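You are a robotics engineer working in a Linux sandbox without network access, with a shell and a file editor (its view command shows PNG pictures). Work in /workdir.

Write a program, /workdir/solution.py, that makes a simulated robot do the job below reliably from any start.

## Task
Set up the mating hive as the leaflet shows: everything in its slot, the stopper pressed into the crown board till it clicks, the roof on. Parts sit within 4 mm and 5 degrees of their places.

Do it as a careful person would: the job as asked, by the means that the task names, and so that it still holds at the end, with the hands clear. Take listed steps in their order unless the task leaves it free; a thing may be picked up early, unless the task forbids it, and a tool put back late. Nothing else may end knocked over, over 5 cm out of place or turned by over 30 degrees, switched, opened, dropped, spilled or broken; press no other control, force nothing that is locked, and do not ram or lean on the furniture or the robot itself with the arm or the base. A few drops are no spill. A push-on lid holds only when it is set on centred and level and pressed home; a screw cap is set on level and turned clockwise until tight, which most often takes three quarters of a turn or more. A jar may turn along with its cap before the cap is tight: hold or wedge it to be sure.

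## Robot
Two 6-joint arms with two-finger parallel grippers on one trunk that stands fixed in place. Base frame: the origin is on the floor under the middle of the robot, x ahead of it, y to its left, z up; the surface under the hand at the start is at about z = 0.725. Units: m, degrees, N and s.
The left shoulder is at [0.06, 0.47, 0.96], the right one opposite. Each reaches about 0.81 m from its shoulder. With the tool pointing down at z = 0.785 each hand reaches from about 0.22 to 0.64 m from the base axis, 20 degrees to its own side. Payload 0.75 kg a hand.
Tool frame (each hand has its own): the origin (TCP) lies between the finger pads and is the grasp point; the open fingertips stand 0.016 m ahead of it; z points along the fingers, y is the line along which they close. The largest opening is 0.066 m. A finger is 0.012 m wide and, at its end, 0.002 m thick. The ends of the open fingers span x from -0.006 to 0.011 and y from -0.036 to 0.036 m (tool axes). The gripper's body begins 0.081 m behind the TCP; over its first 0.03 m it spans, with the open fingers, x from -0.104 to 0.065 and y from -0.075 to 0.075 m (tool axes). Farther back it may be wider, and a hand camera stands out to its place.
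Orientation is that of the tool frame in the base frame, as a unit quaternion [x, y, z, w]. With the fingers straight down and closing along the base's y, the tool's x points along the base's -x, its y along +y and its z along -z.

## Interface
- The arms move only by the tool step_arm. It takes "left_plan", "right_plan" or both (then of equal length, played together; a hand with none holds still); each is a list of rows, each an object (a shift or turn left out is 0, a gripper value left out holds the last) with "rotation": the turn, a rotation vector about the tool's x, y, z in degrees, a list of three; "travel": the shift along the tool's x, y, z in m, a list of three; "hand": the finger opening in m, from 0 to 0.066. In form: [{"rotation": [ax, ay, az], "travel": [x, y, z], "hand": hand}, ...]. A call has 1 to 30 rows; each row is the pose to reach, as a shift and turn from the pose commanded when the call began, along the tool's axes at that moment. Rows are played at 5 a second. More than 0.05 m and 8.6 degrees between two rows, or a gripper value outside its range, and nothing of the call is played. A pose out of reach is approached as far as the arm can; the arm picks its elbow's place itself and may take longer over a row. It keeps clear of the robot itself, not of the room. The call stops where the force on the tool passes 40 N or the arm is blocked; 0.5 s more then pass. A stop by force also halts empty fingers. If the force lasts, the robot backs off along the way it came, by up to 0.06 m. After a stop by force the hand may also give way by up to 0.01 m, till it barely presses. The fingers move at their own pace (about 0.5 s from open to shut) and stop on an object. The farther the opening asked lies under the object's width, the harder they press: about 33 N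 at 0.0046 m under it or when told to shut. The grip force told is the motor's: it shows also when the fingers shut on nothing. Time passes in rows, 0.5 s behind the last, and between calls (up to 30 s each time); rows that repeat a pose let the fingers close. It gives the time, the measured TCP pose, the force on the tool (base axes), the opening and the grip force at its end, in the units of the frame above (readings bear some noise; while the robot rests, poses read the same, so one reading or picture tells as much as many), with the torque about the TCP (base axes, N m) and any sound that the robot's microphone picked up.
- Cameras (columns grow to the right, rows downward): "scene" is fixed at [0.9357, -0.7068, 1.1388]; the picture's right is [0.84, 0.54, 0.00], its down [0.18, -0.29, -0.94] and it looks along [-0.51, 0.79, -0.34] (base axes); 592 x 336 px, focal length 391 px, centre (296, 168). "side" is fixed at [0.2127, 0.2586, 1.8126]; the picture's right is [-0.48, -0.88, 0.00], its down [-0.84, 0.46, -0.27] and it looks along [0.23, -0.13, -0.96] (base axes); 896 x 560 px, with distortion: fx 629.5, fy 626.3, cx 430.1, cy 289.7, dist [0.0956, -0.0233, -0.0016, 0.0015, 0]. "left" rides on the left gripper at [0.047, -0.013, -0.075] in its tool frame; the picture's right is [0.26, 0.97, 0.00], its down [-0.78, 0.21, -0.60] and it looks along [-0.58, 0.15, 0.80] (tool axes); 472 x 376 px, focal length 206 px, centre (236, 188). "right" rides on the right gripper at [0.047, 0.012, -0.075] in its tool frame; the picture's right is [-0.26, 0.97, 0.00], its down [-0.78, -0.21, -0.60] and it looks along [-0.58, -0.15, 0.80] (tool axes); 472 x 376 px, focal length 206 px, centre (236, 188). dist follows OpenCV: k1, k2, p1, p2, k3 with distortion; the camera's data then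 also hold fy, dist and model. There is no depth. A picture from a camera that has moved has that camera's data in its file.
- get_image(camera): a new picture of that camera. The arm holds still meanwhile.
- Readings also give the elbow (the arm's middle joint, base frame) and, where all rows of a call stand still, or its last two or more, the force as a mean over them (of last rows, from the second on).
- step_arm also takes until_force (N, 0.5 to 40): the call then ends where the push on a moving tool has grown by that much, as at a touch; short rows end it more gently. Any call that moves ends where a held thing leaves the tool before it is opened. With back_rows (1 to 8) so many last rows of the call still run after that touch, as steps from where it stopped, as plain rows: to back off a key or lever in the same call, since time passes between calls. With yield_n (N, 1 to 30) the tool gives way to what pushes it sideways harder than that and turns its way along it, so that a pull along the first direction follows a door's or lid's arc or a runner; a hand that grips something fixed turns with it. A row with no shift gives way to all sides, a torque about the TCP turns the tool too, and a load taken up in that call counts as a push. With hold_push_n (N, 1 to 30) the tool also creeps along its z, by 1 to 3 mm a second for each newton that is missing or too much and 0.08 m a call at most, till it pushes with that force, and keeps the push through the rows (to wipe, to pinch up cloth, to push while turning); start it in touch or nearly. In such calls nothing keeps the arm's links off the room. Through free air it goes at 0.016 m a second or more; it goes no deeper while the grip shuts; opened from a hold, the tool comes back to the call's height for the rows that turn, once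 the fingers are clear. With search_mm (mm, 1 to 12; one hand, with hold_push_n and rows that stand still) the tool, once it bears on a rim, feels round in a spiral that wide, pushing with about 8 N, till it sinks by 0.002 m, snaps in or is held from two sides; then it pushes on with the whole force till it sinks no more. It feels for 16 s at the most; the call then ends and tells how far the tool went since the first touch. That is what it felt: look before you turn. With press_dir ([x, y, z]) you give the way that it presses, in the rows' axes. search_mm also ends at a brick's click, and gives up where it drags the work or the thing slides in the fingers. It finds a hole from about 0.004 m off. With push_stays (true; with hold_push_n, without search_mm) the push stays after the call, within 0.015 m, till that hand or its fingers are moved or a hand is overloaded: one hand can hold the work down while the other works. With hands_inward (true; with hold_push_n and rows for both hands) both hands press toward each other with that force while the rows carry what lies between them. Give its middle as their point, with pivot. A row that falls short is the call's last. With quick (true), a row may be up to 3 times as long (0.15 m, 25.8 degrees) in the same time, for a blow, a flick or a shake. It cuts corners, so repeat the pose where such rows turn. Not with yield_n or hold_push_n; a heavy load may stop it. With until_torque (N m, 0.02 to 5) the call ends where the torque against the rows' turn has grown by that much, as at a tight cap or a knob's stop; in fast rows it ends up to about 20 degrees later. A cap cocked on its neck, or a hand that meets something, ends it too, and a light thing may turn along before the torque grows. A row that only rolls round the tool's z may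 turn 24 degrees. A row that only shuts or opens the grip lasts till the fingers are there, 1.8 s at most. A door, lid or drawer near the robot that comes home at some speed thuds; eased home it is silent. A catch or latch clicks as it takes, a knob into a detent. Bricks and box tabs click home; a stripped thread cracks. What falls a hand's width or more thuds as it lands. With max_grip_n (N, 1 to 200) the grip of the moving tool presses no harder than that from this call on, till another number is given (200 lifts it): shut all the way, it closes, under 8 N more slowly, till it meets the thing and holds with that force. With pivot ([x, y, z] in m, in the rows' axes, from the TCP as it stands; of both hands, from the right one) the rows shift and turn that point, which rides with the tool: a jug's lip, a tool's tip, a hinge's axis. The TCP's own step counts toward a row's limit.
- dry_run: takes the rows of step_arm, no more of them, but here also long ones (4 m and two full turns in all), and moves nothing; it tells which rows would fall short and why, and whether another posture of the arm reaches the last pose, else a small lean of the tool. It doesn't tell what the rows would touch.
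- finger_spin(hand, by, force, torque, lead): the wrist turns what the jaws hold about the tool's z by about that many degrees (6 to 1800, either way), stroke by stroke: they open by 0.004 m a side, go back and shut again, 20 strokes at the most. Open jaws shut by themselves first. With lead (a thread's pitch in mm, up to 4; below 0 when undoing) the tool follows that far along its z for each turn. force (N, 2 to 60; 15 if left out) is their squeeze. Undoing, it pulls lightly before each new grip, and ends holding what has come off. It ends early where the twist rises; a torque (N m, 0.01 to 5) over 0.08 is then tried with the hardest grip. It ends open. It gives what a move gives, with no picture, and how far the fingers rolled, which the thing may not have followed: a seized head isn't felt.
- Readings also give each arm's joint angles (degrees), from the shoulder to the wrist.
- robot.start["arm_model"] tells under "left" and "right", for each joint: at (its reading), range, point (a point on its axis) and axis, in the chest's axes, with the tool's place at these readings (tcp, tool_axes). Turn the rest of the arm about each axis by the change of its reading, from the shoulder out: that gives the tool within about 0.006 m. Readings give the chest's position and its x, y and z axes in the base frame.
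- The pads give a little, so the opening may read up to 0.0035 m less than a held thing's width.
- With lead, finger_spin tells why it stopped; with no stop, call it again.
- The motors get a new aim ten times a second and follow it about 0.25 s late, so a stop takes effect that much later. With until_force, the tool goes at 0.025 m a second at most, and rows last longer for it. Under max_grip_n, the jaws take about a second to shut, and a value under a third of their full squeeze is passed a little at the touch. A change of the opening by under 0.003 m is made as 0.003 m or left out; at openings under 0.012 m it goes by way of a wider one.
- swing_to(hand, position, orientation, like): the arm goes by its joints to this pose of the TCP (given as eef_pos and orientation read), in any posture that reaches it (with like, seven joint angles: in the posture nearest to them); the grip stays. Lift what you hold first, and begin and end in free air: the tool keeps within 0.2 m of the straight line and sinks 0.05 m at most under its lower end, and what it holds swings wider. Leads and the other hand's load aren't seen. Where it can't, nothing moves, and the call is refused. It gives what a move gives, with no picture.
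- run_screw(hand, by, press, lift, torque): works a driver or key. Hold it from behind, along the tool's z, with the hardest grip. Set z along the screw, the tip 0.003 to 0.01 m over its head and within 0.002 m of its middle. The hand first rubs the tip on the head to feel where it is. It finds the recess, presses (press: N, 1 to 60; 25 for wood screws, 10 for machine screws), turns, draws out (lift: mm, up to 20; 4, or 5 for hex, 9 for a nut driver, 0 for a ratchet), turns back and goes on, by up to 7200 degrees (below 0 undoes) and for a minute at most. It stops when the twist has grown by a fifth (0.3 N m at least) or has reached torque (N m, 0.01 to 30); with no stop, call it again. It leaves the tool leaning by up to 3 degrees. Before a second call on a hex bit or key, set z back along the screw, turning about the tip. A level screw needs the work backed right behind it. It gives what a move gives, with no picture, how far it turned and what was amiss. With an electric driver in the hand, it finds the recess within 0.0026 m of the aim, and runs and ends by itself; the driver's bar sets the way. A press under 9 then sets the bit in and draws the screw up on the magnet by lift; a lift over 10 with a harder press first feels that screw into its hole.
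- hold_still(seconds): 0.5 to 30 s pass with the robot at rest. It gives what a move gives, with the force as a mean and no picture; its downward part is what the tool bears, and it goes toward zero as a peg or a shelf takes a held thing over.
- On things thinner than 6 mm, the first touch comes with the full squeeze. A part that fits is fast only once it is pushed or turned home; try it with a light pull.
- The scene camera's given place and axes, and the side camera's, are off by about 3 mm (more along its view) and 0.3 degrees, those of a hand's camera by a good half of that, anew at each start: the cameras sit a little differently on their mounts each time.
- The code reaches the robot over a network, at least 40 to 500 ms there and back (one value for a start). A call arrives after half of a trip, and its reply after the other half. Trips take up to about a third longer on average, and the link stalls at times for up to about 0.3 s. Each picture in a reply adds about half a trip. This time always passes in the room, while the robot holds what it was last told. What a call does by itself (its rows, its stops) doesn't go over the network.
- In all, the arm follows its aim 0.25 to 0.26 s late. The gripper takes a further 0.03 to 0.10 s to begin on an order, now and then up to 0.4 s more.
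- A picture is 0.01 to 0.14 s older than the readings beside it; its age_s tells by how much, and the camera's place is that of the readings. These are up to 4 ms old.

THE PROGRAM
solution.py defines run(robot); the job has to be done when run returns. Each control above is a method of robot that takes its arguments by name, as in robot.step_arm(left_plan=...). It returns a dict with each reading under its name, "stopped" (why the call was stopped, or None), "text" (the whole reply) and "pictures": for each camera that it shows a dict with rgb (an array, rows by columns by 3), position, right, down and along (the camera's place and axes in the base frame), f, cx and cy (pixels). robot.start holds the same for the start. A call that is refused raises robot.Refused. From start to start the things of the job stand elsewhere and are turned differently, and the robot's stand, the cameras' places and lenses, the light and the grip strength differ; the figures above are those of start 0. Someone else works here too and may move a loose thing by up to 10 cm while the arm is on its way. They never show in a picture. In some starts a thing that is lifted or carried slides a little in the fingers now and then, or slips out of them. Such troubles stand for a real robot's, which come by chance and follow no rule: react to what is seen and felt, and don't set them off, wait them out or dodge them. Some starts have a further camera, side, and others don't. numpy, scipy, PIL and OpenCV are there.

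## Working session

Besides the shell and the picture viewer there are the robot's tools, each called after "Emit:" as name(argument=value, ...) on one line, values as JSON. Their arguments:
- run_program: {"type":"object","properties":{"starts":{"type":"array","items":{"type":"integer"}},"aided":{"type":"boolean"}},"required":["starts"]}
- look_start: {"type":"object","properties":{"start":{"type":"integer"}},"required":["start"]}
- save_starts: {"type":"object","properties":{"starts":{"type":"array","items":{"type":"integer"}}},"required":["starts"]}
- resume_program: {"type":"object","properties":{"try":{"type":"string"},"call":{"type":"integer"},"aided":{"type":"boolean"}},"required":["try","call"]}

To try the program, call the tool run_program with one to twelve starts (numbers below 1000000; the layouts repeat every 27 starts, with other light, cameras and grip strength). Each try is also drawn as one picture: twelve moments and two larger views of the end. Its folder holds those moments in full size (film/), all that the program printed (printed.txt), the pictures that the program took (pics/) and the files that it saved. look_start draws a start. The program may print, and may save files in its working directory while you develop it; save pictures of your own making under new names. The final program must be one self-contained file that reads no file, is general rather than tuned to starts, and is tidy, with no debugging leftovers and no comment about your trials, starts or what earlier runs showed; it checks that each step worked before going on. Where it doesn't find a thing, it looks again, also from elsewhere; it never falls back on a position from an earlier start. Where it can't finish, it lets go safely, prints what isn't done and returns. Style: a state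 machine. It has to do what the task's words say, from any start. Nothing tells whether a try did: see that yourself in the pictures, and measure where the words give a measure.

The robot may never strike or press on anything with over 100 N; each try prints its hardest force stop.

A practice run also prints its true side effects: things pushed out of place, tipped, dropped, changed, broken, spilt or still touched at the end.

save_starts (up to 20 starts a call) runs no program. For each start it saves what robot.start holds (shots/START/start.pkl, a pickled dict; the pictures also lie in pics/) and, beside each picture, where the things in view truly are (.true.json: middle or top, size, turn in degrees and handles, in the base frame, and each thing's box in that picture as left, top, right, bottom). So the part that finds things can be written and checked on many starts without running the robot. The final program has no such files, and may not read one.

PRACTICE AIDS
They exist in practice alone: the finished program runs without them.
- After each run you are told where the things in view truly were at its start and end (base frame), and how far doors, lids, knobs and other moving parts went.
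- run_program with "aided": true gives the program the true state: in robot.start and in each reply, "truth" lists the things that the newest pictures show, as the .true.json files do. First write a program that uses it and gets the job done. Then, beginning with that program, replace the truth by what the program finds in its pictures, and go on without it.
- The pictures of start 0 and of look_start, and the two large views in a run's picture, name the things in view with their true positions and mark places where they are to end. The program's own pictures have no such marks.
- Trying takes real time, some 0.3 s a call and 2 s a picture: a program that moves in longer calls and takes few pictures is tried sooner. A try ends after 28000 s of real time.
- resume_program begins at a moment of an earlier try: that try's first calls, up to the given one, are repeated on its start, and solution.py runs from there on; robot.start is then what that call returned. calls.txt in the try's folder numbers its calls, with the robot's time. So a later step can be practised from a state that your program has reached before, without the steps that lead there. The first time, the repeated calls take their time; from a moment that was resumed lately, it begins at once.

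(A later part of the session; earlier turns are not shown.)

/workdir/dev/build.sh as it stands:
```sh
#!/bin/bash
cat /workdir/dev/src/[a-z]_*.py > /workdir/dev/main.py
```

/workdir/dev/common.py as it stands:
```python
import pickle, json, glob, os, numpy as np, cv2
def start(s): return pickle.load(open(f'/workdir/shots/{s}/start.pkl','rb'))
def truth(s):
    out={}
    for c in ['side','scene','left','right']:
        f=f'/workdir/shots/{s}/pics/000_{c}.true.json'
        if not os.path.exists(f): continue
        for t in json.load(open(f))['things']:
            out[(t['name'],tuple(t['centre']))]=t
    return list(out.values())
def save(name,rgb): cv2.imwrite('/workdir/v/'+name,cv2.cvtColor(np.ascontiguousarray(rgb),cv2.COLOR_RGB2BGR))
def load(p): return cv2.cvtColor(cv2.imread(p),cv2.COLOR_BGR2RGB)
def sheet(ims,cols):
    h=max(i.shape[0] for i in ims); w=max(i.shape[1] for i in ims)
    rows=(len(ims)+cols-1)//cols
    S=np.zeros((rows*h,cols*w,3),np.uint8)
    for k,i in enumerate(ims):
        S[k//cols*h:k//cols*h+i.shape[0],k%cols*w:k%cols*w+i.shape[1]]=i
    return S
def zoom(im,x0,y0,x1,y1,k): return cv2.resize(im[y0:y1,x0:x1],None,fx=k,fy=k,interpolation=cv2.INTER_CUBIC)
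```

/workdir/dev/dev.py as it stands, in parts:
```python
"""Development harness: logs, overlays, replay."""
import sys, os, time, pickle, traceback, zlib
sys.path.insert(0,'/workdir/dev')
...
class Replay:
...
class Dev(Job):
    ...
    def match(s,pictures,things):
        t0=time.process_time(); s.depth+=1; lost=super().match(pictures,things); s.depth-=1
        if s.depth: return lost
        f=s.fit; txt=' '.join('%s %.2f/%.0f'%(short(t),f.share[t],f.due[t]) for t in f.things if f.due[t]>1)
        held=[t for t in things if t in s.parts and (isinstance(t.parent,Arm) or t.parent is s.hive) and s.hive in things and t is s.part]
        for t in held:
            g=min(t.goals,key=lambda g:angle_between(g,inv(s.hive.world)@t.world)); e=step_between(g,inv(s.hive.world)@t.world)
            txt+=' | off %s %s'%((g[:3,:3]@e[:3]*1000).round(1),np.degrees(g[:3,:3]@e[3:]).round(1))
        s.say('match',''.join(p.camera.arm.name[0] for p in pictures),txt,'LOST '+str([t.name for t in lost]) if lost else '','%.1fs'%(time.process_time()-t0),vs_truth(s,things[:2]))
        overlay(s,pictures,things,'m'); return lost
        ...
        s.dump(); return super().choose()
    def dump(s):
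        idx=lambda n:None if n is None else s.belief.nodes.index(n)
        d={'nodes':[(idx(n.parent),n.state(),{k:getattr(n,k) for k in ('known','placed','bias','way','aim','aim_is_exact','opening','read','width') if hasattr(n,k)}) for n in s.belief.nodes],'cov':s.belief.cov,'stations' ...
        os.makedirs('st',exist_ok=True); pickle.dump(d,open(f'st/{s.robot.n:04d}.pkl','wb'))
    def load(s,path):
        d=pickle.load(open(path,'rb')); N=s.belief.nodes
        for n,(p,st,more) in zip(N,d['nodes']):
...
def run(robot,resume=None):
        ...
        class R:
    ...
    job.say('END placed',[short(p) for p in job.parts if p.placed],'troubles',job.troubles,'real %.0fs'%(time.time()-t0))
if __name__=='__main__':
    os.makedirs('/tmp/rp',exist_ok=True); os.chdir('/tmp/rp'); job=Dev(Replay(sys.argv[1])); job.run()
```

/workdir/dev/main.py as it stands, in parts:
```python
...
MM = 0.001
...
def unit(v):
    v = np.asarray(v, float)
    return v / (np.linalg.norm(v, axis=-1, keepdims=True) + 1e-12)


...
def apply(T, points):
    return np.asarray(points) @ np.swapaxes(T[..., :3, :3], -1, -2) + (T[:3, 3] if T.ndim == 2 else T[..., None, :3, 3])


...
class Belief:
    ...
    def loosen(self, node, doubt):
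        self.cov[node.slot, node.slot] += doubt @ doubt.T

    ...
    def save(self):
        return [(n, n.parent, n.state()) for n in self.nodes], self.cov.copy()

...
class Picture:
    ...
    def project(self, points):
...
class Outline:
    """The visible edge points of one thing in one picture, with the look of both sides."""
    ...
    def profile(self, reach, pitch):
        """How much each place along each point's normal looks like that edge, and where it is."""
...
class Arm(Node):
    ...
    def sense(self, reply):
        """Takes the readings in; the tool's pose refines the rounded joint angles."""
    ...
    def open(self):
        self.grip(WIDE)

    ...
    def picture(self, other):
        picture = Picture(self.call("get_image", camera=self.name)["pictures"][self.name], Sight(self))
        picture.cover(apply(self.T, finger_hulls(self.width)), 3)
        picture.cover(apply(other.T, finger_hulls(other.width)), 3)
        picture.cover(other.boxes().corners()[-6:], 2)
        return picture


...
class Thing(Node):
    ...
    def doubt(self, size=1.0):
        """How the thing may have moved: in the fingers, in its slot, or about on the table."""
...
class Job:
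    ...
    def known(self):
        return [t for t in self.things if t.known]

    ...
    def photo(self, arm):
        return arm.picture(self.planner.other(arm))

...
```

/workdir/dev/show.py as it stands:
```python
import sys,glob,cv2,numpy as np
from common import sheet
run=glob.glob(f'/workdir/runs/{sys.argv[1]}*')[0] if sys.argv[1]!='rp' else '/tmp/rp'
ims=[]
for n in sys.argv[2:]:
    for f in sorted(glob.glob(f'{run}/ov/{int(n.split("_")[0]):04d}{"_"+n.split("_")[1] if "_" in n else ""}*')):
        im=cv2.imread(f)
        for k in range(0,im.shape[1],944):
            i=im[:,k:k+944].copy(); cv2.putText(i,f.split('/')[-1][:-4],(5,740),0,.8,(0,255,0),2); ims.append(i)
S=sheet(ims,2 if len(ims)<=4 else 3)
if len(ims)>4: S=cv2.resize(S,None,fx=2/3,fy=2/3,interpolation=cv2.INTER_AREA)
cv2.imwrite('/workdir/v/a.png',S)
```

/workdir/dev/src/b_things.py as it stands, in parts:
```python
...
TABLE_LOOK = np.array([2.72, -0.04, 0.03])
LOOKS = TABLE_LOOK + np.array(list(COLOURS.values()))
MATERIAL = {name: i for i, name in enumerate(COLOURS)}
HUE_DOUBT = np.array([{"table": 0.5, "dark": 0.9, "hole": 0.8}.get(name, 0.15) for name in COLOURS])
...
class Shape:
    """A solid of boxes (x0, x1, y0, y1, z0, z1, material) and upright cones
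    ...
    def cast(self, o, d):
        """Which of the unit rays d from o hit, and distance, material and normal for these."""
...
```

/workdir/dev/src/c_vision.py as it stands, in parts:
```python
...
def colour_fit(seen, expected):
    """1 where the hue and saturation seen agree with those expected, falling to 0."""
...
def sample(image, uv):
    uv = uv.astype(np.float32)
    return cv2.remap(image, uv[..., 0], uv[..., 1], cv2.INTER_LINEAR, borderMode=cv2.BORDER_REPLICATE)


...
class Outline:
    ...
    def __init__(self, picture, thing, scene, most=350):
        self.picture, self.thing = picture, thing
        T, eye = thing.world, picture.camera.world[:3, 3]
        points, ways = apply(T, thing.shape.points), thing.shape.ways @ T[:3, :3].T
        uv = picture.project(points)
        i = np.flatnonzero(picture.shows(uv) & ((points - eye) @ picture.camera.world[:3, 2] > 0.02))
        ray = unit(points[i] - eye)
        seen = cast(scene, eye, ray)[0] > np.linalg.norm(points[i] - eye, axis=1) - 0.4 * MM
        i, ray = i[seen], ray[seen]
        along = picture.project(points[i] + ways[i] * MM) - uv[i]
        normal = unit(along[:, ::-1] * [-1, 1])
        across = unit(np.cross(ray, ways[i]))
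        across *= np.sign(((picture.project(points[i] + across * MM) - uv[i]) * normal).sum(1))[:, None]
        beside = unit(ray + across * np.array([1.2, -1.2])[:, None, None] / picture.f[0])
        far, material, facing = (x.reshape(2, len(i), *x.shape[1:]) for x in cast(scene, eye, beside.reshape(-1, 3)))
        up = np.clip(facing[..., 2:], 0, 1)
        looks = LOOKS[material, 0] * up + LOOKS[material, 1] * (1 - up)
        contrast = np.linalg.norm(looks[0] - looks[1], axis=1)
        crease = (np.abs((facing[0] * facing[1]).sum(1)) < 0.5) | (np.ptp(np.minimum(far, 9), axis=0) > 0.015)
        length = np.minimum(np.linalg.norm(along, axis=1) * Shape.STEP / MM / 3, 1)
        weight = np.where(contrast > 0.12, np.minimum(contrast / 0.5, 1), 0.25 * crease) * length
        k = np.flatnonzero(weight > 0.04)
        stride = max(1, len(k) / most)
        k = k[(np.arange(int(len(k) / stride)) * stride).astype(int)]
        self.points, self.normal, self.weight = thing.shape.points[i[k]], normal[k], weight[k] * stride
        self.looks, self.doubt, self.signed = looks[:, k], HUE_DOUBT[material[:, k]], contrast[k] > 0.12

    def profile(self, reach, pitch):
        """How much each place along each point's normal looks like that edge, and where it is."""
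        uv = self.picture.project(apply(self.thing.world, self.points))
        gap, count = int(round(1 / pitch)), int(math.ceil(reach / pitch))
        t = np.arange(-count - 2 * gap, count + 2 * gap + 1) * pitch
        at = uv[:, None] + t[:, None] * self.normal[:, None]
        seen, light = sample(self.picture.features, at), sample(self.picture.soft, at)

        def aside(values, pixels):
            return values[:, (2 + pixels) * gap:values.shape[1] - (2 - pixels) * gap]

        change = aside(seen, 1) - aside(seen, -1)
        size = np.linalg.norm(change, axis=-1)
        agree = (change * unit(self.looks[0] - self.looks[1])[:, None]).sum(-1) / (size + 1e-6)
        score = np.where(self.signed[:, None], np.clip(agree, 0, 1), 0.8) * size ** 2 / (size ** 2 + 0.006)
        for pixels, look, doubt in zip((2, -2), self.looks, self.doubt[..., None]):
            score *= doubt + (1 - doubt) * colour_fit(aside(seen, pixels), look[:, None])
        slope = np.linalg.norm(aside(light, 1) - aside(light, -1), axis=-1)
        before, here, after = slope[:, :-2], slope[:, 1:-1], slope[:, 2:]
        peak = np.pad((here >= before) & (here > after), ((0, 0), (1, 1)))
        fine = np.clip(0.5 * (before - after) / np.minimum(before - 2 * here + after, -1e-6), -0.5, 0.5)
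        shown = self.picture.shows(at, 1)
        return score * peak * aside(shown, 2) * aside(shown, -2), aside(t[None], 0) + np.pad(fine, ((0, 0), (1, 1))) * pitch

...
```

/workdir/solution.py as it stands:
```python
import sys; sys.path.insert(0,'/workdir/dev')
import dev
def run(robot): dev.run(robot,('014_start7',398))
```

Emit:
resume_program(try="014_start7", call=398, aided=true)

```text
start 7: the program ran to its end; ended at 948 s after 177 calls; force stops 0; side effects: mh cork is still touched; picture: runs/017_start7/film.png
truly, at the start (base frame, m): mating hive middle [0.401, 0.02, 0.784], turned 174.0 degrees; fondant feeder middle [0.278, -0.131, 0.773], turned -116.0 degrees; comb frame middle [0.441, -0.148, 0.781], turned -76.0 degrees; comb frame middle [0.451, -0.191, 0.781], turned -76.0 degrees; comb frame middle [0.462, -0.234, 0.781], turned -76.0 degrees; comb frame middle [0.473, -0.276, 0.781], turned -76.0 degrees; queen excluder middle [0.482, -0.315, 0.786], turned -76.0 degrees; entrance slide middle [0.392, -0.393, 0.73], turned 13.0 degrees; crown board middle [0.502, 0.337, 0.736], turned -86.0 degrees; hive roof middle [0.336, 0.306, 0.758], turned -90.0 degrees; stopper middle [0.632, -0.207, 0.736], turned -119.0 degrees; frame holder middle [0.461, -0.229, 0.738], turned -76.0 degrees; slide holder middle [0.31, -0.25, 0.741], turned 0.0 degrees; leaflet middle [0.712, 0.114, 0.858], turned -83.0 degrees
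truly, at the end (base frame, m): mating hive middle [0.403, 0.021, 0.784], turned 174.0 degrees; fondant feeder middle [0.322, 0.019, 0.785], turned -6.0 degrees; comb frame middle [0.417, 0.01, 0.793], turned 174.0 degrees; comb frame middle [0.381, 0.013, 0.793], turned -6.0 degrees; comb frame middle [0.451, 0.006, 0.793], turned 174.0 degrees; comb frame middle [0.485, 0.002, 0.793], turned 174.0 degrees; queen excluder middle [0.355, 0.015, 0.786], turned 174.0 degrees; entrance slide middle [0.449, 0.084, 0.765], turned 174.0 degrees; crown board middle [0.402, 0.01, 0.848], turned 174.0 degrees; hive roof middle [0.336, 0.306, 0.758], turned -90.0 degrees; stopper middle [0.634, -0.206, 0.77], turned -119.0 degrees; frame holder middle [0.461, -0.229, 0.738], turned -76.0 degrees; syrup bottle middle [0.79, -0.48, 0.855], turned -78.0 degrees; slide holder middle [0.31, -0.25, 0.741], turned 0.0 degrees; leaflet middle [0.712, 0.114, 0.858], turned -83.0 degrees
t1/6 hive[-2.  1.  1.] y+1 t0/0
 518   859s    lower True [1.4 0.7 2.1] miss 2.5 F [3.6 0.7 8.9]
 525   867s match rl fr4 0.54/228 hive 0.66/1134 | off [-10.4  -2.    2.8] [-0.5  7.2 -0.2]  0.6s fr4[4. 2. 2.] y-0 t7/0 hive[-3.  2.  1.] y+0 t0/0
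Taking the crown board
 525   867s take left crown board tilt 0 q [ -22.   43.   87.    0.   51. -117.] w 17.0
 527   872s match l roof 0.56/212 board 0.68/266  0.3s roof[-3. -3. -1.] y+1 t0/0 board[-3. -2.  1.] y+0 t0/0
 530   876s match l board 0.59/221  0.2s board[-3. -1.  1.] y+0 t0/0
 536   887s    lower True [-0.9 -0.4  0.9] miss 1.1 F [-4.6  1.9  2.7]
 537   888s    width 17.3
 540   892s match l board 0.53/169  0.1s board[-3. -1.  1.] y+0 t0/0
 545   904s match lr board 0.51/403 hive 0.50/266 | off [-1.5 -2.  32.8] [-0.  -0.2  0.5]  0.5s board[-2.  1. -1.] y+1 t0/0 hive[-3.  1.  0.] y+0 t0/0
 548   910s    lower True [-0.3 -0.1 -0.3] miss 0.5 F [-0.8 -0.6  1.9]
 550   910s match lr board 0.45/380 hive 0.49/289 | off [-0.   0.7  9.6] [-0.2 -0.  -0.1]  0.5s board[-2.  1. -0.] y+0 t0/0 hive[-2.  2. -0.] y+0 t0/0
 553   915s    lower True [-0.1 -0.2 -0.8] miss 0.4 F [-1.8  3.2 -0.8]
 555   915s match lr board 0.37/308 hive 0.57/349 | off [0.6 0.1 1.4] [ 0.7 -0.1  0. ]  0.4s board[-2.  1. -0.] y+0 t0/0 hive[-3.  1. -0.] y+0 t0/0
 557   919s    lower True [ 0.8 -0.1  0.7] miss 1.0 F [-0.1 -0.9  1.9]
 563   926s match lr board 0.48/364 hive 0.56/525 | off [-1.   0.5  0.1] [ 0.3  0.1 -0.2]  0.6s board[-2.  1.  0.] y+0 t0/0 hive[-2.  1. -0.] y+0 t0/0
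Taking the stopper
 563   926s take right stopper tilt 15 q [25. 64. 45.  0. 56. -1.] w 26.0
 565   933s match r stoppe 0.76/43  0.1s holder[ 0. -0. -1.] y+0 t1/0 stoppe[ 2.  1. -1.] y+54 t0/0
 568   937s match r stoppe 0.68/49  0.0s stoppe[ 3.  1. -1.] y+54 t0/0
 571   942s    lower True [0.3 0.6 1.1] miss 0.8 F [-7.6 -2.8  2. ]
 572   944s    width 23.9
 575   948s match r stoppe 0.70/32  0.0s stoppe[ 2.  2. -1.] y+54 t1/0
Traceback (most recent call last):
  File "/workdir/dev/dev.py", line 110, in run
    try: job.run()
         ~~~~~~~^^
  File "/workdir/dev/main.py", line 1477, in run
    state = state()
  File "/workdir/dev/main.py", line 1808, in seat
    self.eyes = self.watch([tool(stop) for stop in (part.stops[0], part.stops[2], EYE)])
                                                                   ~~~~~~~~~~^^^
IndexError: list index out of range
 575   948s END placed ['slide', 'exclud', 'feeder', 'fr1', 'fr2', 'fr3', 'fr4', 'board'] troubles 0 real 183s
```

```bash
cd /workdir; cut -c1-230 runs/017_start7/printed.txt | head -52
```

```text
 398     0s ALL hive[-0.  1.  0.] y+1 t0/0 roof[-3.  2. -1.] y+1 t0/0 holder[ 1. -0. -0.] y+0 t1/0 board[-3. -0.  1.] y+0 t0/0 feeder[-0. -0.  1.] y+1 t0/0 holder[-0. -1. -0.] y-0 t0/0 slide[-1.  2.  0.] y+1 t2/2 stoppe[ 2.  1. -0
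Taking the comb frame 3
 398     0s take right comb frame 3 tilt 20 q [28. 46. 66.  6. 88. 12.] w 18.0
 400   684s match r holder 0.60/429 stoppe 0.70/25 fr3 0.66/164 fr4 0.57/157  0.4s holder[-0. -0. -1.] y-0 t0/0 holder[-1. -1. -0.] y-0 t0/0
 403   689s match r fr3 0.74/257 holder 0.58/444  0.3s fr3[-0.  0.  0.] y-0 t0/0 holder[ 0. -0. -0.] y-0 t0/0
 409   699s    lower True [-0.5  0.2 -0.8] miss 0.6 F [2.1 0.7 0.4]
 410   701s    width 17.3
 413   705s match r fr3 0.53/157  0.1s fr3[ 0.  1. -1.] y+0 t1/0
 417   714s match rl fr3 0.56/319 hive 0.62/1018 | off [  2.6   2.9 113.6] [-0.2 -0.9  0. ]  0.5s fr3[-0.  0.  1.] y+1 t1/1 hive[-0.  1.  1.] y+1 t0/0
 426   730s    lower True [-0.2  0.4 -0.1] miss 0.5 F [0.2 0.3 1.6]
 428   730s match rl fr3 0.45/253 hive 0.64/868 | off [ 0.2  0.1 18.6] [-0.  -0.1  0.1]  0.5s fr3[-0.  1.  0.] y+1 t0/0 hive[-1.  1.  1.] y+1 t0/0
 431   736s    lower True [ 0.2  0.2 -1.2] miss 0.6 F [-1.2 -1.5 -0.2]
 433   736s match rl fr3 0.49/233 hive 0.64/825 | off [-0.3 -0.4 11.4] [-0.1  0.1  0.1]  0.5s fr3[-1.  1. -0.] y+1 t0/0 hive[-1.  1.  1.] y+1 t0/0
 434   738s    lower True [-0.7  0.4 -0.1] miss 1.2 F [0.3 0.2 1.3]
 436   738s match rl fr3 0.46/222 hive 0.65/804 | off [ 1.3 -0.9  6.6] [-0.4 -0.3 -0.1]  0.5s fr3[-0.  1.  0.] y+1 t1/0 hive[-1.  1.  1.] y+1 t0/0
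 440   745s    lower True [0.5 0.2 1.2] miss 1.0 F [-4.7 -3.6  1.5]
 447   753s match rl fr3 0.67/294 hive 0.68/1200 | off [1.  0.1 1. ] [ 0.1 -0.9  0. ]  0.5s fr3[-2.  0.  1.] y+1 t1/0 hive[-1.  1.  1.] y+1 t0/0
Taking the comb frame 4
 447   753s take right comb frame 4 tilt 20 q [23. 48. 61.  3. 90.  9.] w 18.0
 450   762s match r holder 0.69/535 stoppe 0.70/30 fr4 0.85/215  0.3s holder[-0. -1. -0.] y-0 t0/0 holder[-0. -1. -0.] y-0 t0/0
 453   766s match r fr4 0.66/182 holder 0.69/589  0.2s fr4[-1.  0.  2.] y-0 t1/0 holder[ 0. -1. -0.] y-0 t0/0
 456   772s    lower True [ 0.6 -0.1 -0.3] miss 0.7 F [ 7.2  3.6 -1.3]
 457   773s    width 17.3
 460   777s match r fr4 0.47/191  0.1s fr4[-1. -0. -0.] y-1 t5/0
 465   790s match rl fr4 0.37/307 hive 0.62/1183 | off [ -1.    0.5 115.1] [3.1 0.7 2. ]  0.5s fr4[-1.  2.  3.] y+1 t3/5 hive[-1.  2.  1.] y+1 t0/0
 475   808s    lower True [-0.4 -0.7 -1.4] miss 1.2 F [-2.4 -1.   0.5]
 477   808s match rl fr4 0.37/287 hive 0.65/824 | off [ 0.7  4.1 15.7] [ 2.2 -0.2 -0.6]  0.5s fr4[-2.  0.  0.] y-0 t2/2 hive[-1.  1.  1.] y+0 t0/0
 483   814s match rl fr4 0.36/283 hive 0.65/853 | off [ 1.9  1.1 17.3] [ 0.3 -0.3 -0.1]  0.4s fr4[-2. -0.  0.] y+0 t0/0 hive[-1.  1.  1.] y+0 t0/0
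 489   821s match rl fr4 0.51/205 hive 0.68/836 | off [-10.2  -3.   20.4] [-0.9  6.6 -0. ]  0.5s fr4[3. 2. 2.] y-1 t7/1 hive[-2.  1.  1.] y+1 t0/0
 495   828s match rl fr4 0.37/288 hive 0.63/868 | off [-0.5  1.8 17.8] [0.6 0.1 0.2]  0.5s fr4[3. 2. 1.] y-0 t0/6 hive[-2.  1.  1.] y+1 t0/0
 502   839s    lower True [-1.1 -0.3 -2.8] miss 1.8 F [ 1.5  1.4 -3. ]
 504   839s match rl fr4 0.35/272 hive 0.64/808 | off [1.  0.4 9.9] [-0.  -0.   0.3]  0.5s fr4[3. 2. 1.] y-0 t0/6 hive[-2.  2.  1.] y+1 t0/0
 509   848s    lower True [ 0.3 -0.7 -0.4] miss 1.1 F [-3.2 -1.   1.4]
 511   848s match rl fr4 0.36/268 hive 0.62/805 | off [0.5 0.3 5.8] [-0.3 -0.4  0. ]  0.5s fr4[3. 1. 1.] y+1 t1/6 hive[-2.  1.  1.] y+1 t0/0
 518   859s    lower True [1.4 0.7 2.1] miss 2.5 F [3.6 0.7 8.9]
 525   867s match rl fr4 0.54/228 hive 0.66/1134 | off [-10.4  -2.    2.8] [-0.5  7.2 -0.2]  0.6s fr4[4. 2. 2.] y-0 t7/0 hive[-3.  2.  1.] y+0 t0/0
Taking the crown board
 525   867s take left crown board tilt 0 q [ -22.   43.   87.    0.   51. -117.] w 17.0
 527   872s match l roof 0.56/212 board 0.68/266  0.3s roof[-3. -3. -1.] y+1 t0/0 board[-3. -2.  1.] y+0 t0/0
 530   876s match l board 0.59/221  0.2s board[-3. -1.  1.] y+0 t0/0
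 536   887s    lower True [-0.9 -0.4  0.9] miss 1.1 F [-4.6  1.9  2.7]
 537   888s    width 17.3
 540   892s match l board 0.53/169  0.1s board[-3. -1.  1.] y+0 t0/0
 545   904s match lr board 0.51/403 hive 0.50/266 | off [-1.5 -2.  32.8] [-0.  -0.2  0.5]  0.5s board[-2.  1. -1.] y+1 t0/0 hive[-3.  1.  0.] y+0 t0/0
 548   910s    lower True [-0.3 -0.1 -0.3] miss 0.5 F [-0.8 -0.6  1.9]
 550   910s match lr board 0.45/380 hive 0.49/289 | off [-0.   0.7  9.6] [-0.2 -0.  -0.1]  0.5s board[-2.  1. -0.] y+0 t0/0 hive[-2.  2. -0.] y+0 t0/0
 553   915s    lower True [-0.1 -0.2 -0.8] miss 0.4 F [-1.8  3.2 -0.8]
 555   915s match lr board 0.37/308 hive 0.57/349 | off [0.6 0.1 1.4] [ 0.7 -0.1  0. ]  0.4s board[-2.  1. -0.] y+0 t0/0 hive[-3.  1. -0.] y+0 t0/0
 557   919s    lower True [ 0.8 -0.1  0.7] miss 1.0 F [-0.1 -0.9  1.9]
 563   926s match lr board 0.48/364 hive 0.56/525 | off [-1.   0.5  0.1] [ 0.3  0.1 -0.2]  0.6s board[-2.  1.  0.] y+0 t0/0 hive[-2.  1. -0.] y+0 t0/0
Taking the stopper
 563   926s take right stopper tilt 15 q [25. 64. 45.  0. 56. -1.] w 26.0
```

```bash
cd /workdir/dev; python3 show.py 017 453 460 465
```

```text
(no output)
```

View /workdir/v/a.png

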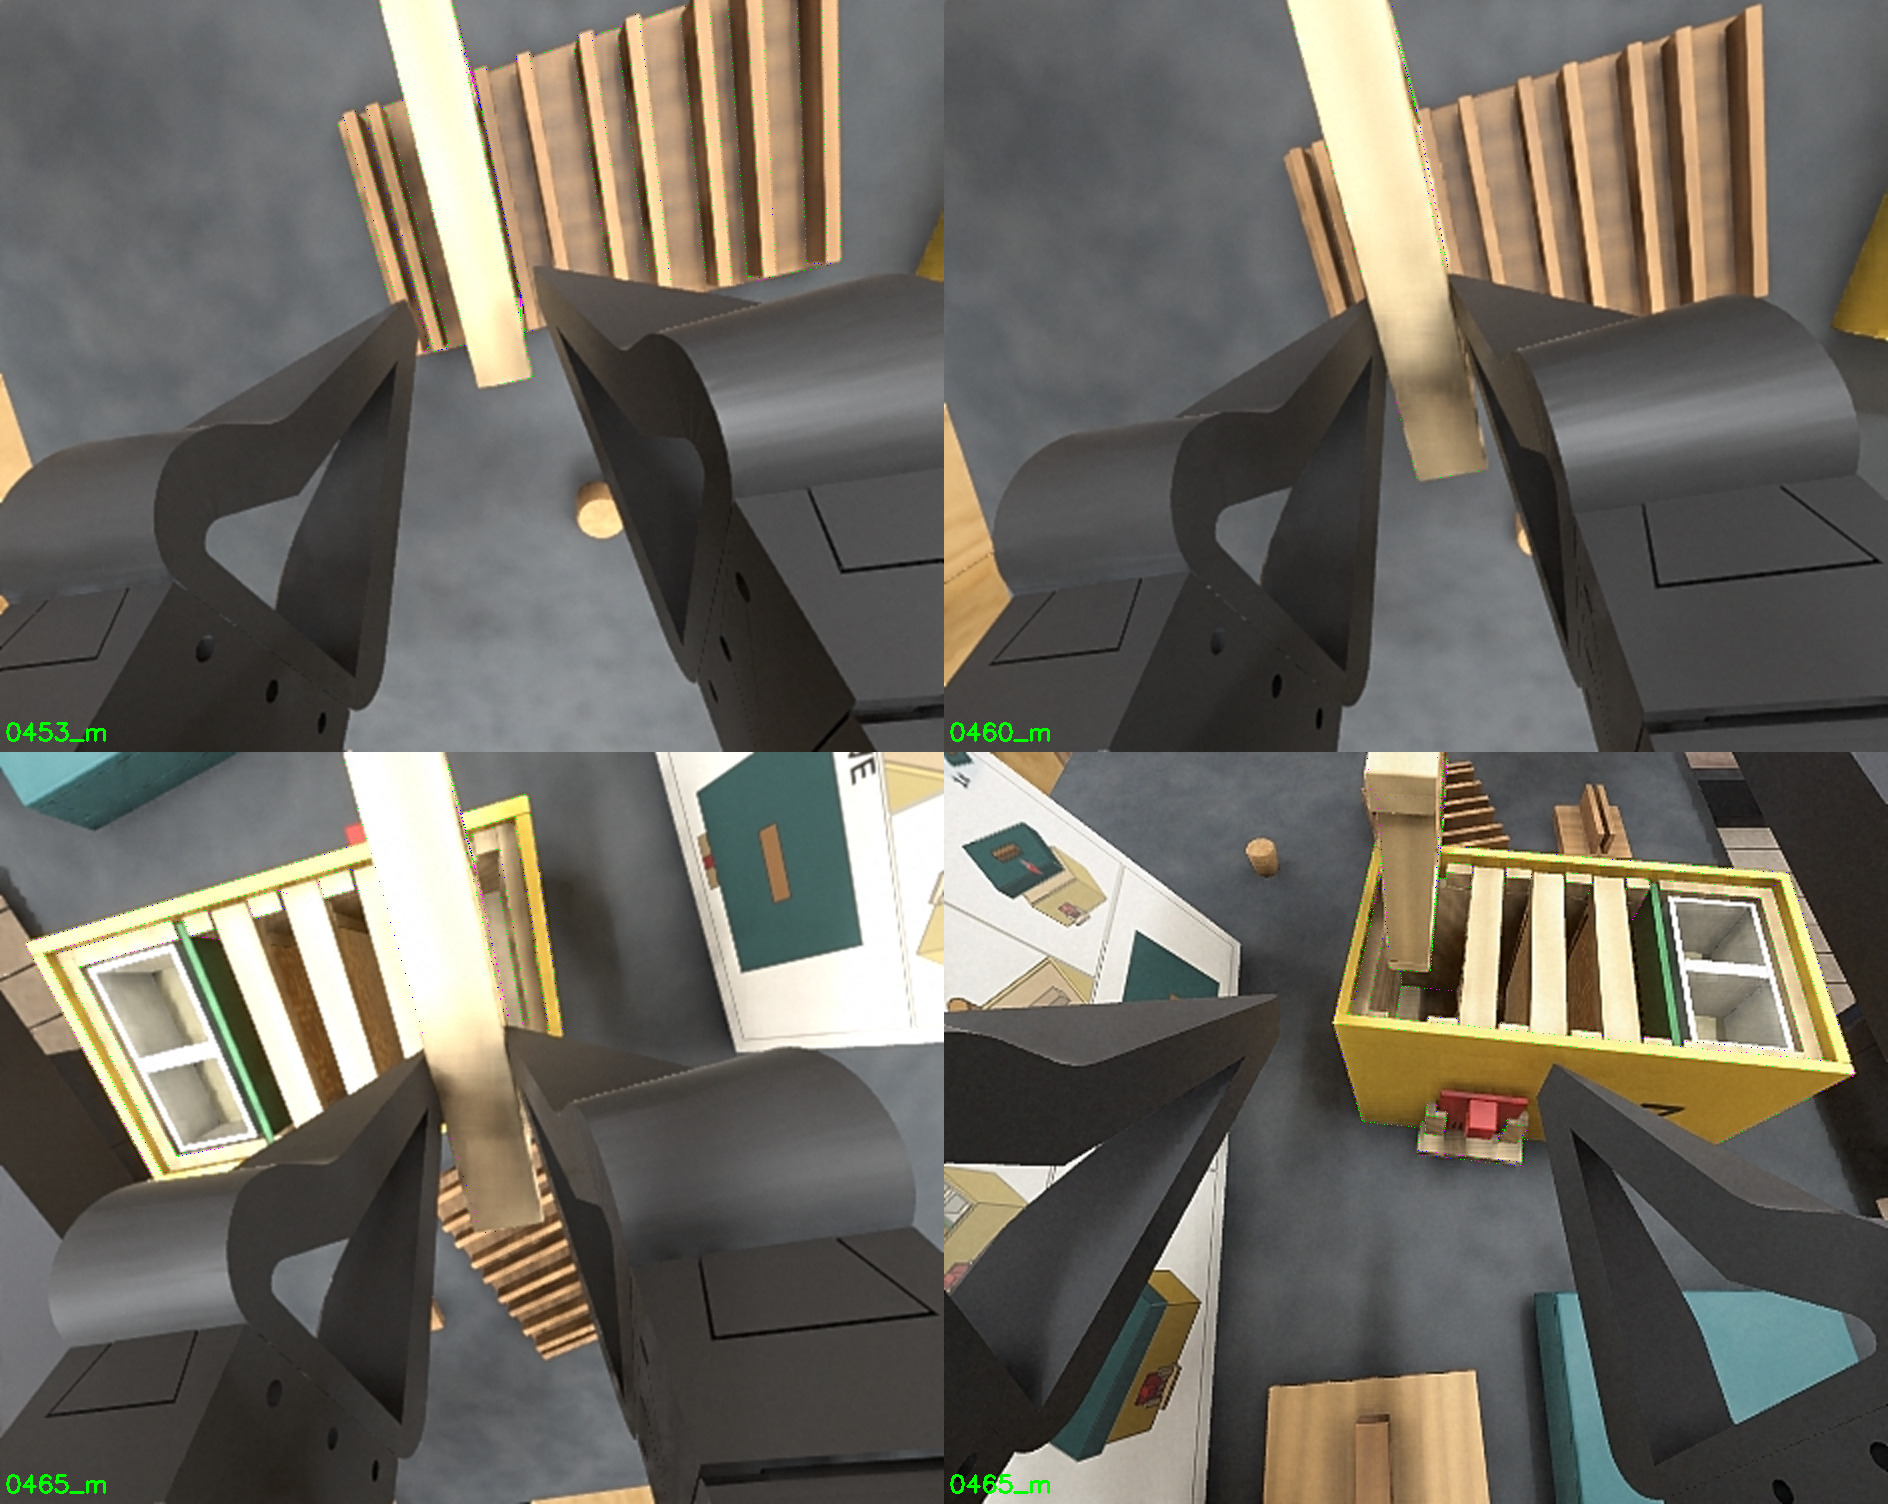

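```bash
cd /workdir/dev; python3 - <<'E'
p='/workdir/dev/dev.py'; s=open(p).read()
s=s.replace("""        t0=time.process_time(); s.depth+=1;""","""        if not s.depth: s.snap(pictures,things)
        t0=time.process_time(); s.depth+=1;""")
s=s.replace("""    def dump(s):
        idx=""","""    def photo(s,arm):
        p=super().photo(arm); p.n=s.robot.n; return p
    def snap(s,pictures,things):
        with open('snaps.pkl','ab') as f: pickle.dump(dict(s.data(),n=s.robot.n,pics=[p.n for p in pictures],things=[s.things.index(t) for t in things],part=s.part and s.things.index(s.part)),f)
    def dump(s): os.makedirs('st',exist_ok=True); pickle.dump(s.data(),open(f'st/{s.robot.n:04d}.pkl','wb'))
    def data(s):
        idx=""")
s=s.replace("""        os.makedirs('st',exist_ok=True); pickle.dump(d,open(f'st/{s.robot.n:04d}.pkl','wb'))
    def load(s,path):
        d=pickle.load(open(path,'rb')); N""","""        return d
    def load(s,path):
        d=pickle.load(open(path,'rb')) if isinstance(path,str) else path; N""")
old=s[s.index("if __name__=='__main__':"):]
s=s.replace(old,"""def full(run): return os.path.basename(glob.glob(f'/workdir/runs/{run}*')[0])
def resumed(run):
    m=re.search(r"\\('(\\w+)',(\\d+)\\)",open(f'/workdir/runs/{run}/solution.py').read()); return m and (m[1],int(m[2]))
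if __name__=='__main__':
    os.system('rm -rf /tmp/rp'); os.makedirs('/tmp/rp'); os.chdir('/tmp/rp'); name=full(sys.argv[1]); r=Replay(name); job=Dev(r); R=resumed(name)
    if R: job.load(f'/workdir/runs/{R[0]}/st/{R[1]:04d}.pkl'); r.n=R[1]
    job.run()
""").replace("import sys, os, time, pickle, traceback, zlib","import os\nos.environ.setdefault('OMP_NUM_THREADS','1'); os.environ.setdefault('OPENBLAS_NUM_THREADS','1')\nimport sys, time, pickle, traceback, glob, re")
open(p,'w').write(s)
E
python3 dev.py 017 2>&1 | tail -3; cp -r /tmp/rp/snaps.pkl /workdir/runs/017_start7/; ls /workdir/runs/017_start7/st
cat > rematch.py <<'E'
# rematch.py RUN n0 n1 [chain]: runs the recorded matches again with the present code
from dev import *
def snaps(run):
    f=open(f'/workdir/runs/{run}/snaps.pkl','rb')
    while True:
        try: yield pickle.load(f)
        except EOFError: return
def rematch(run,n0,n1,chain=False):
    name=full(run); r=Replay(name); R=resumed(name); calls=[x for x in r.L[1:] if not isinstance(x[2],str)]; base=R[1] if R else 0
    os.system('rm -rf /tmp/rp'); os.makedirs('/tmp/rp'); os.chdir('/tmp/rp'); job=Dev(r); job.snap=lambda *a:None; last=None
    for S in snaps(name):
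        if not n0<=S['n']<=n1: continue
        N=job.belief.nodes
        if last is None or not chain or [x[0] for x in S['nodes']]!=[x[0] for x in last['nodes']]: job.load(S)
        else:
            for k in range(last['n'],S['n']):
                if calls[k-base][0]!='get_image':
                    for a in job.arms: a.sense(calls[k-base][2])
            for t in (job.things[k] for k in S['things']):
                if isinstance(t.parent,Arm): job.belief.loosen(t,t.doubt(0.3))
                if t is job.hive: job.belief.loosen(t,t.doubt(0.2))
        last=S; pics=[]; job.part=None if S['part'] is None else job.things[S['part']]
        for n in S['pics']:
            _,a,rep=calls[n-1-base]; r.n=n; r.truth=rep.get('truth') or r.truth; arm=job.arms[a['camera']=='right']
            arm.call=lambda *x,**k:rep; pics.append(job.photo(arm))
        job.match(pics,[job.things[k] for k in S['things']])
    return job
if __name__=='__main__': rematch(sys.argv[1],int(sys.argv[2]),int(sys.argv[3]),len(sys.argv)>4)
E
python3 rematch.py 017 450 525 c | cut -c1-200
```

```text
    self.eyes = self.watch([tool(stop) for stop in (part.stops[0], part.stops[2], EYE)])
                                                                   ~~~~~~~~~~^^^
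IndexError: list index out of range
0398.pkl
0447.pkl
0525.pkl
0563.pkl
 450     0s match r holder 0.69/535 stoppe 0.70/30 fr4 0.85/215  0.3s holder[-0. -1. -0.] y-0 t0/0 holder[-0. -1. -0.] y-0 t0/0
 453     0s match r fr4 0.66/182 holder 0.69/589  0.3s fr4[-1.  0.  2.] y-0 t1/0 holder[ 0. -1. -0.] y-0 t0/0
 460     0s match r fr4 0.47/191  0.1s fr4[-1. -0. -0.] y-1 t5/0
 465     0s match rl fr4 0.37/307 hive 0.62/1183 | off [ -1.    0.5 115.1] [3.1 0.7 2. ]  0.5s fr4[-1.  2.  3.] y+1 t3/5 hive[-1.  2.  1.] y+1 t0/0
 477     0s match rl fr4 0.37/287 hive 0.65/824 | off [ 0.7  4.1 15.7] [ 2.2 -0.2 -0.6]  0.6s fr4[-2.  0.  0.] y-0 t2/2 hive[-1.  1.  1.] y+0 t0/0
 483     0s match rl fr4 0.36/283 hive 0.65/853 | off [ 1.9  1.1 17.3] [ 0.3 -0.3 -0.1]  0.4s fr4[-2. -0.  0.] y+0 t0/0 hive[-1.  1.  1.] y+0 t0/0
 489     0s match rl fr4 0.51/205 hive 0.68/836 | off [-10.2  -3.   20.4] [-0.9  6.6 -0. ]  0.5s fr4[3. 2. 2.] y-1 t7/1 hive[-2.  1.  1.] y+1 t0/0
 495     0s match rl fr4 0.37/288 hive 0.63/868 | off [-0.5  1.8 17.8] [0.6 0.1 0.2]  0.6s fr4[3. 2. 1.] y-0 t0/6 hive[-2.  1.  1.] y+1 t0/0
 504     0s match rl fr4 0.35/272 hive 0.64/808 | off [1.  0.4 9.9] [-0.  -0.   0.3]  0.5s fr4[3. 2. 1.] y-0 t0/6 hive[-2.  2.  1.] y+1 t0/0
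 511     0s match rl fr4 0.36/268 hive 0.62/805 | off [0.5 0.3 5.8] [-0.3 -0.4  0. ]  0.5s fr4[3. 1. 1.] y+1 t1/6 hive[-2.  1.  1.] y+1 t0/0
 525     0s match rl fr4 0.54/228 hive 0.66/1134 | off [-10.4  -2.    2.8] [-0.5  7.2 -0.2]  0.6s fr4[4. 2. 2.] y-0 t7/0 hive[-3.  2.  1.] y+0 t0/0
```

```bash
cd /workdir/dev; python3 - <<'E'
p='/workdir/dev/src/c_vision.py'; s=open(p).read()
old=s[s.index("        beside = unit(ray + across"):s.index("        k = np.flatnonzero(weight > 0.04)")]
new='''        beside = unit(ray + across * np.array([0.25, -0.25, 2, -2])[:, None, None] / picture.f[0])
        far, material, facing = (x.reshape(4, len(i), *x.shape[1:]) for x in cast(scene, eye, beside.reshape(-1, 3)))
        up = np.clip(facing[..., 2:], 0, 1)
        looks = LOOKS[material, 0] * up + LOOKS[material, 1] * (1 - up)
        contrast = np.linalg.norm(looks[0] - looks[1], axis=1)
        crease = (np.abs((facing[0] * facing[1]).sum(1)) < 0.5) | (np.ptp(np.minimum(far[:2], 9), axis=0) > 0.015)
        crowded = (np.linalg.norm(looks[:2] - looks[2:], axis=2) > 0.12) | ((facing[:2] * facing[2:]).sum(2) < 0.5)
        length = np.minimum(np.linalg.norm(along, axis=1) * Shape.STEP / MM / 3, 1)
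        weight = np.where(contrast > 0.12, np.minimum(contrast / 0.5, 1), 0.25 * crease) * length * 0.35 ** crowded.sum(0)
        change = looks[0] - looks[1] + looks[2] - looks[3]
'''
s=s.replace(old,new)
s=s.replace("""        self.looks, self.doubt, self.signed = looks[:, k], HUE_DOUBT[material[:, k]], contrast[k] > 0.12
""","""        self.looks, self.doubt = looks[2:, k], HUE_DOUBT[material[2:, k]]
        self.change, self.signed = unit(change[k]), np.linalg.norm(change[k], axis=1) > 0.24
""")
s=s.replace("(change * unit(self.looks[0] - self.looks[1])[:, None])","(change * self.change[:, None])")
s=s.replace("""            score *= doubt + (1 - doubt) * colour_fit(aside(seen, pixels), look[:, None])""","""            doubt = np.maximum(doubt, aside(glare, pixels) * (look[:, :1] > GLARING))
            score *= doubt + (1 - doubt) * colour_fit(aside(seen, pixels), look[:, None])""")
s=s.replace("""        seen, light = sample(self.picture.features, at), sample(self.picture.soft, at)
""","""        seen, light = sample(self.picture.features, at), sample(self.picture.soft, at)
        glare = np.clip((light[..., 0] - 238) / 15, 0, 0.85)
""")
open(p,'w').write(s)
p='/workdir/dev/src/b_things.py'; s=open(p).read()
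s=s.replace("MATERIAL = {","GLARING = TABLE_LOOK[0] + 0.22\nMATERIAL = {")
open(p,'w').write(s)
E
./build.sh; python3 rematch.py 017 450 525 c | cut -c1-200
```

```text
 450     0s match r holder 0.68/508 stoppe 0.72/28 fr4 0.73/127  0.4s holder[ 0. -2. -0.] y+0 t0/0 holder[-0. -1. -0.] y-0 t0/0
 453     0s match r fr4 0.78/234 holder 0.72/529  0.3s fr4[-2. -2.  3.] y-0 t2/0 holder[ 0. -1. -0.] y+0 t0/0
 460     0s match r fr4 0.39/120  0.1s fr4[-1. -0.  0.] y-1 t4/0
 465     0s match rl fr4 0.31/176 hive 0.66/954 | off [ -1.8   2.6 114.4] [5.4 0.8 2.5]  0.6s fr4[-2.  2.  2.] y+1 t5/5 hive[-2.  2.  1.] y+1 t0/0
 477     0s match rl fr4 0.52/145 hive 0.65/688 | off [-10.2   1.9  17.4] [ 1.6  6.9 -0.6]  0.6s fr4[3. 2. 2.] y+0 t7/2 hive[-2.  2.  1.] y+1 t0/0
 483     0s match rl fr4 0.50/147 hive 0.66/692 | off [-10.   -1.1  19.3] [-0.3  7.4 -0.1]  0.5s fr4[4. 2. 2.] y+0 t7/0 hive[-2.  2.  1.] y+1 t0/0
 489     0s match rl fr4 0.52/147 hive 0.67/694 | off [-10.7  -2.8  20.2] [-0.8  6.8  0.1]  0.5s fr4[3. 2. 2.] y-0 t7/1 hive[-2.  2.  1.] y+1 t0/0
 495     0s match rl fr4 0.42/184 hive 0.65/721 | off [-0.6  0.7 18.1] [0.2 0.4 0.1]  0.5s fr4[4. 3. 1.] y-0 t0/6 hive[-2.  2.  1.] y+1 t0/0
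 504     0s match rl fr4 0.39/170 hive 0.66/683 | off [ 1.1  0.  10. ] [-0.3  0.1  0.2]  0.5s fr4[3. 2. 1.] y-0 t0/6 hive[-2.  2.  1.] y+1 t0/0
 511     0s match rl fr4 0.42/153 hive 0.65/661 | off [0.5 0.4 6. ] [-0.2 -0.2 -0. ]  0.5s fr4[3. 2. 1.] y+1 t0/6 hive[-2.  2.  1.] y+1 t0/0
 525     0s match rl fr4 0.52/163 hive 0.68/949 | off [-0.9 -0.4  1.1] [0.2 1.2 0.1]  0.6s fr4[-1.  2.  1.] y+0 t1/0 hive[-2.  2.  1.] y+0 t0/0
```

```bash
cd /workdir/dev; cat > zz.py <<'E'
# zoomed overlay of the last matched pictures
from rematch import *
def zoom(job,p,things,x0,y0,x1,y1,k):
    im=cv2.resize(p.rgb[y0:y1,x0:x1],None,fx=k,fy=k,interpolation=cv2.INTER_CUBIC)
    for t in things:
        o=Outline(p,t,list(dict.fromkeys(job.known()+[t])),900)
        if not len(o.points): continue
        score,at=o.profile(3.5,0.5); v=(score*np.exp(-0.5*at**2)).max(1)
        for u,x,w in zip((p.project(apply(t.world,o.points))+.5-(x0,y0))*k-.5,v,o.weight): cv2.circle(im,(int(round(u[0])),int(round(u[1]))),2 if w>.3 else 1,(0,200,0) if x>.45 else (0,0,255) if x>.15 else (255,0,255),-1)
    return im
if __name__=='__main__':
    job=rematch(sys.argv[1],int(sys.argv[2]),int(sys.argv[3]),True); t=job.part; ims=[]
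    for p in dict.fromkeys(p for p,_ in job.fit.pairs):
        uv=p.project(apply(t.world,t.shape.hull)); lo=np.clip(uv.min(0)-15,0,p.size).astype(int); hi=np.clip(uv.max(0)+15,0,p.size).astype(int)
        ims.append(zoom(job,p,[t],*lo,*hi,max(1,int(min(900/(hi-lo)[1],900/(hi-lo)[0])))))
    from common import sheet,save; save('a.png',sheet(ims,2))
E
python3 zz.py 017 450 477 | tail -1
```

```text
 477     0s match rl fr4 0.52/145 hive 0.65/688 | off [-10.2   1.9  17.4] [ 1.6  6.9 -0.6]  0.6s fr4[3. 2. 2.] y+0 t7/2 hive[-2.  2.  1.] y+1 t0/0
```

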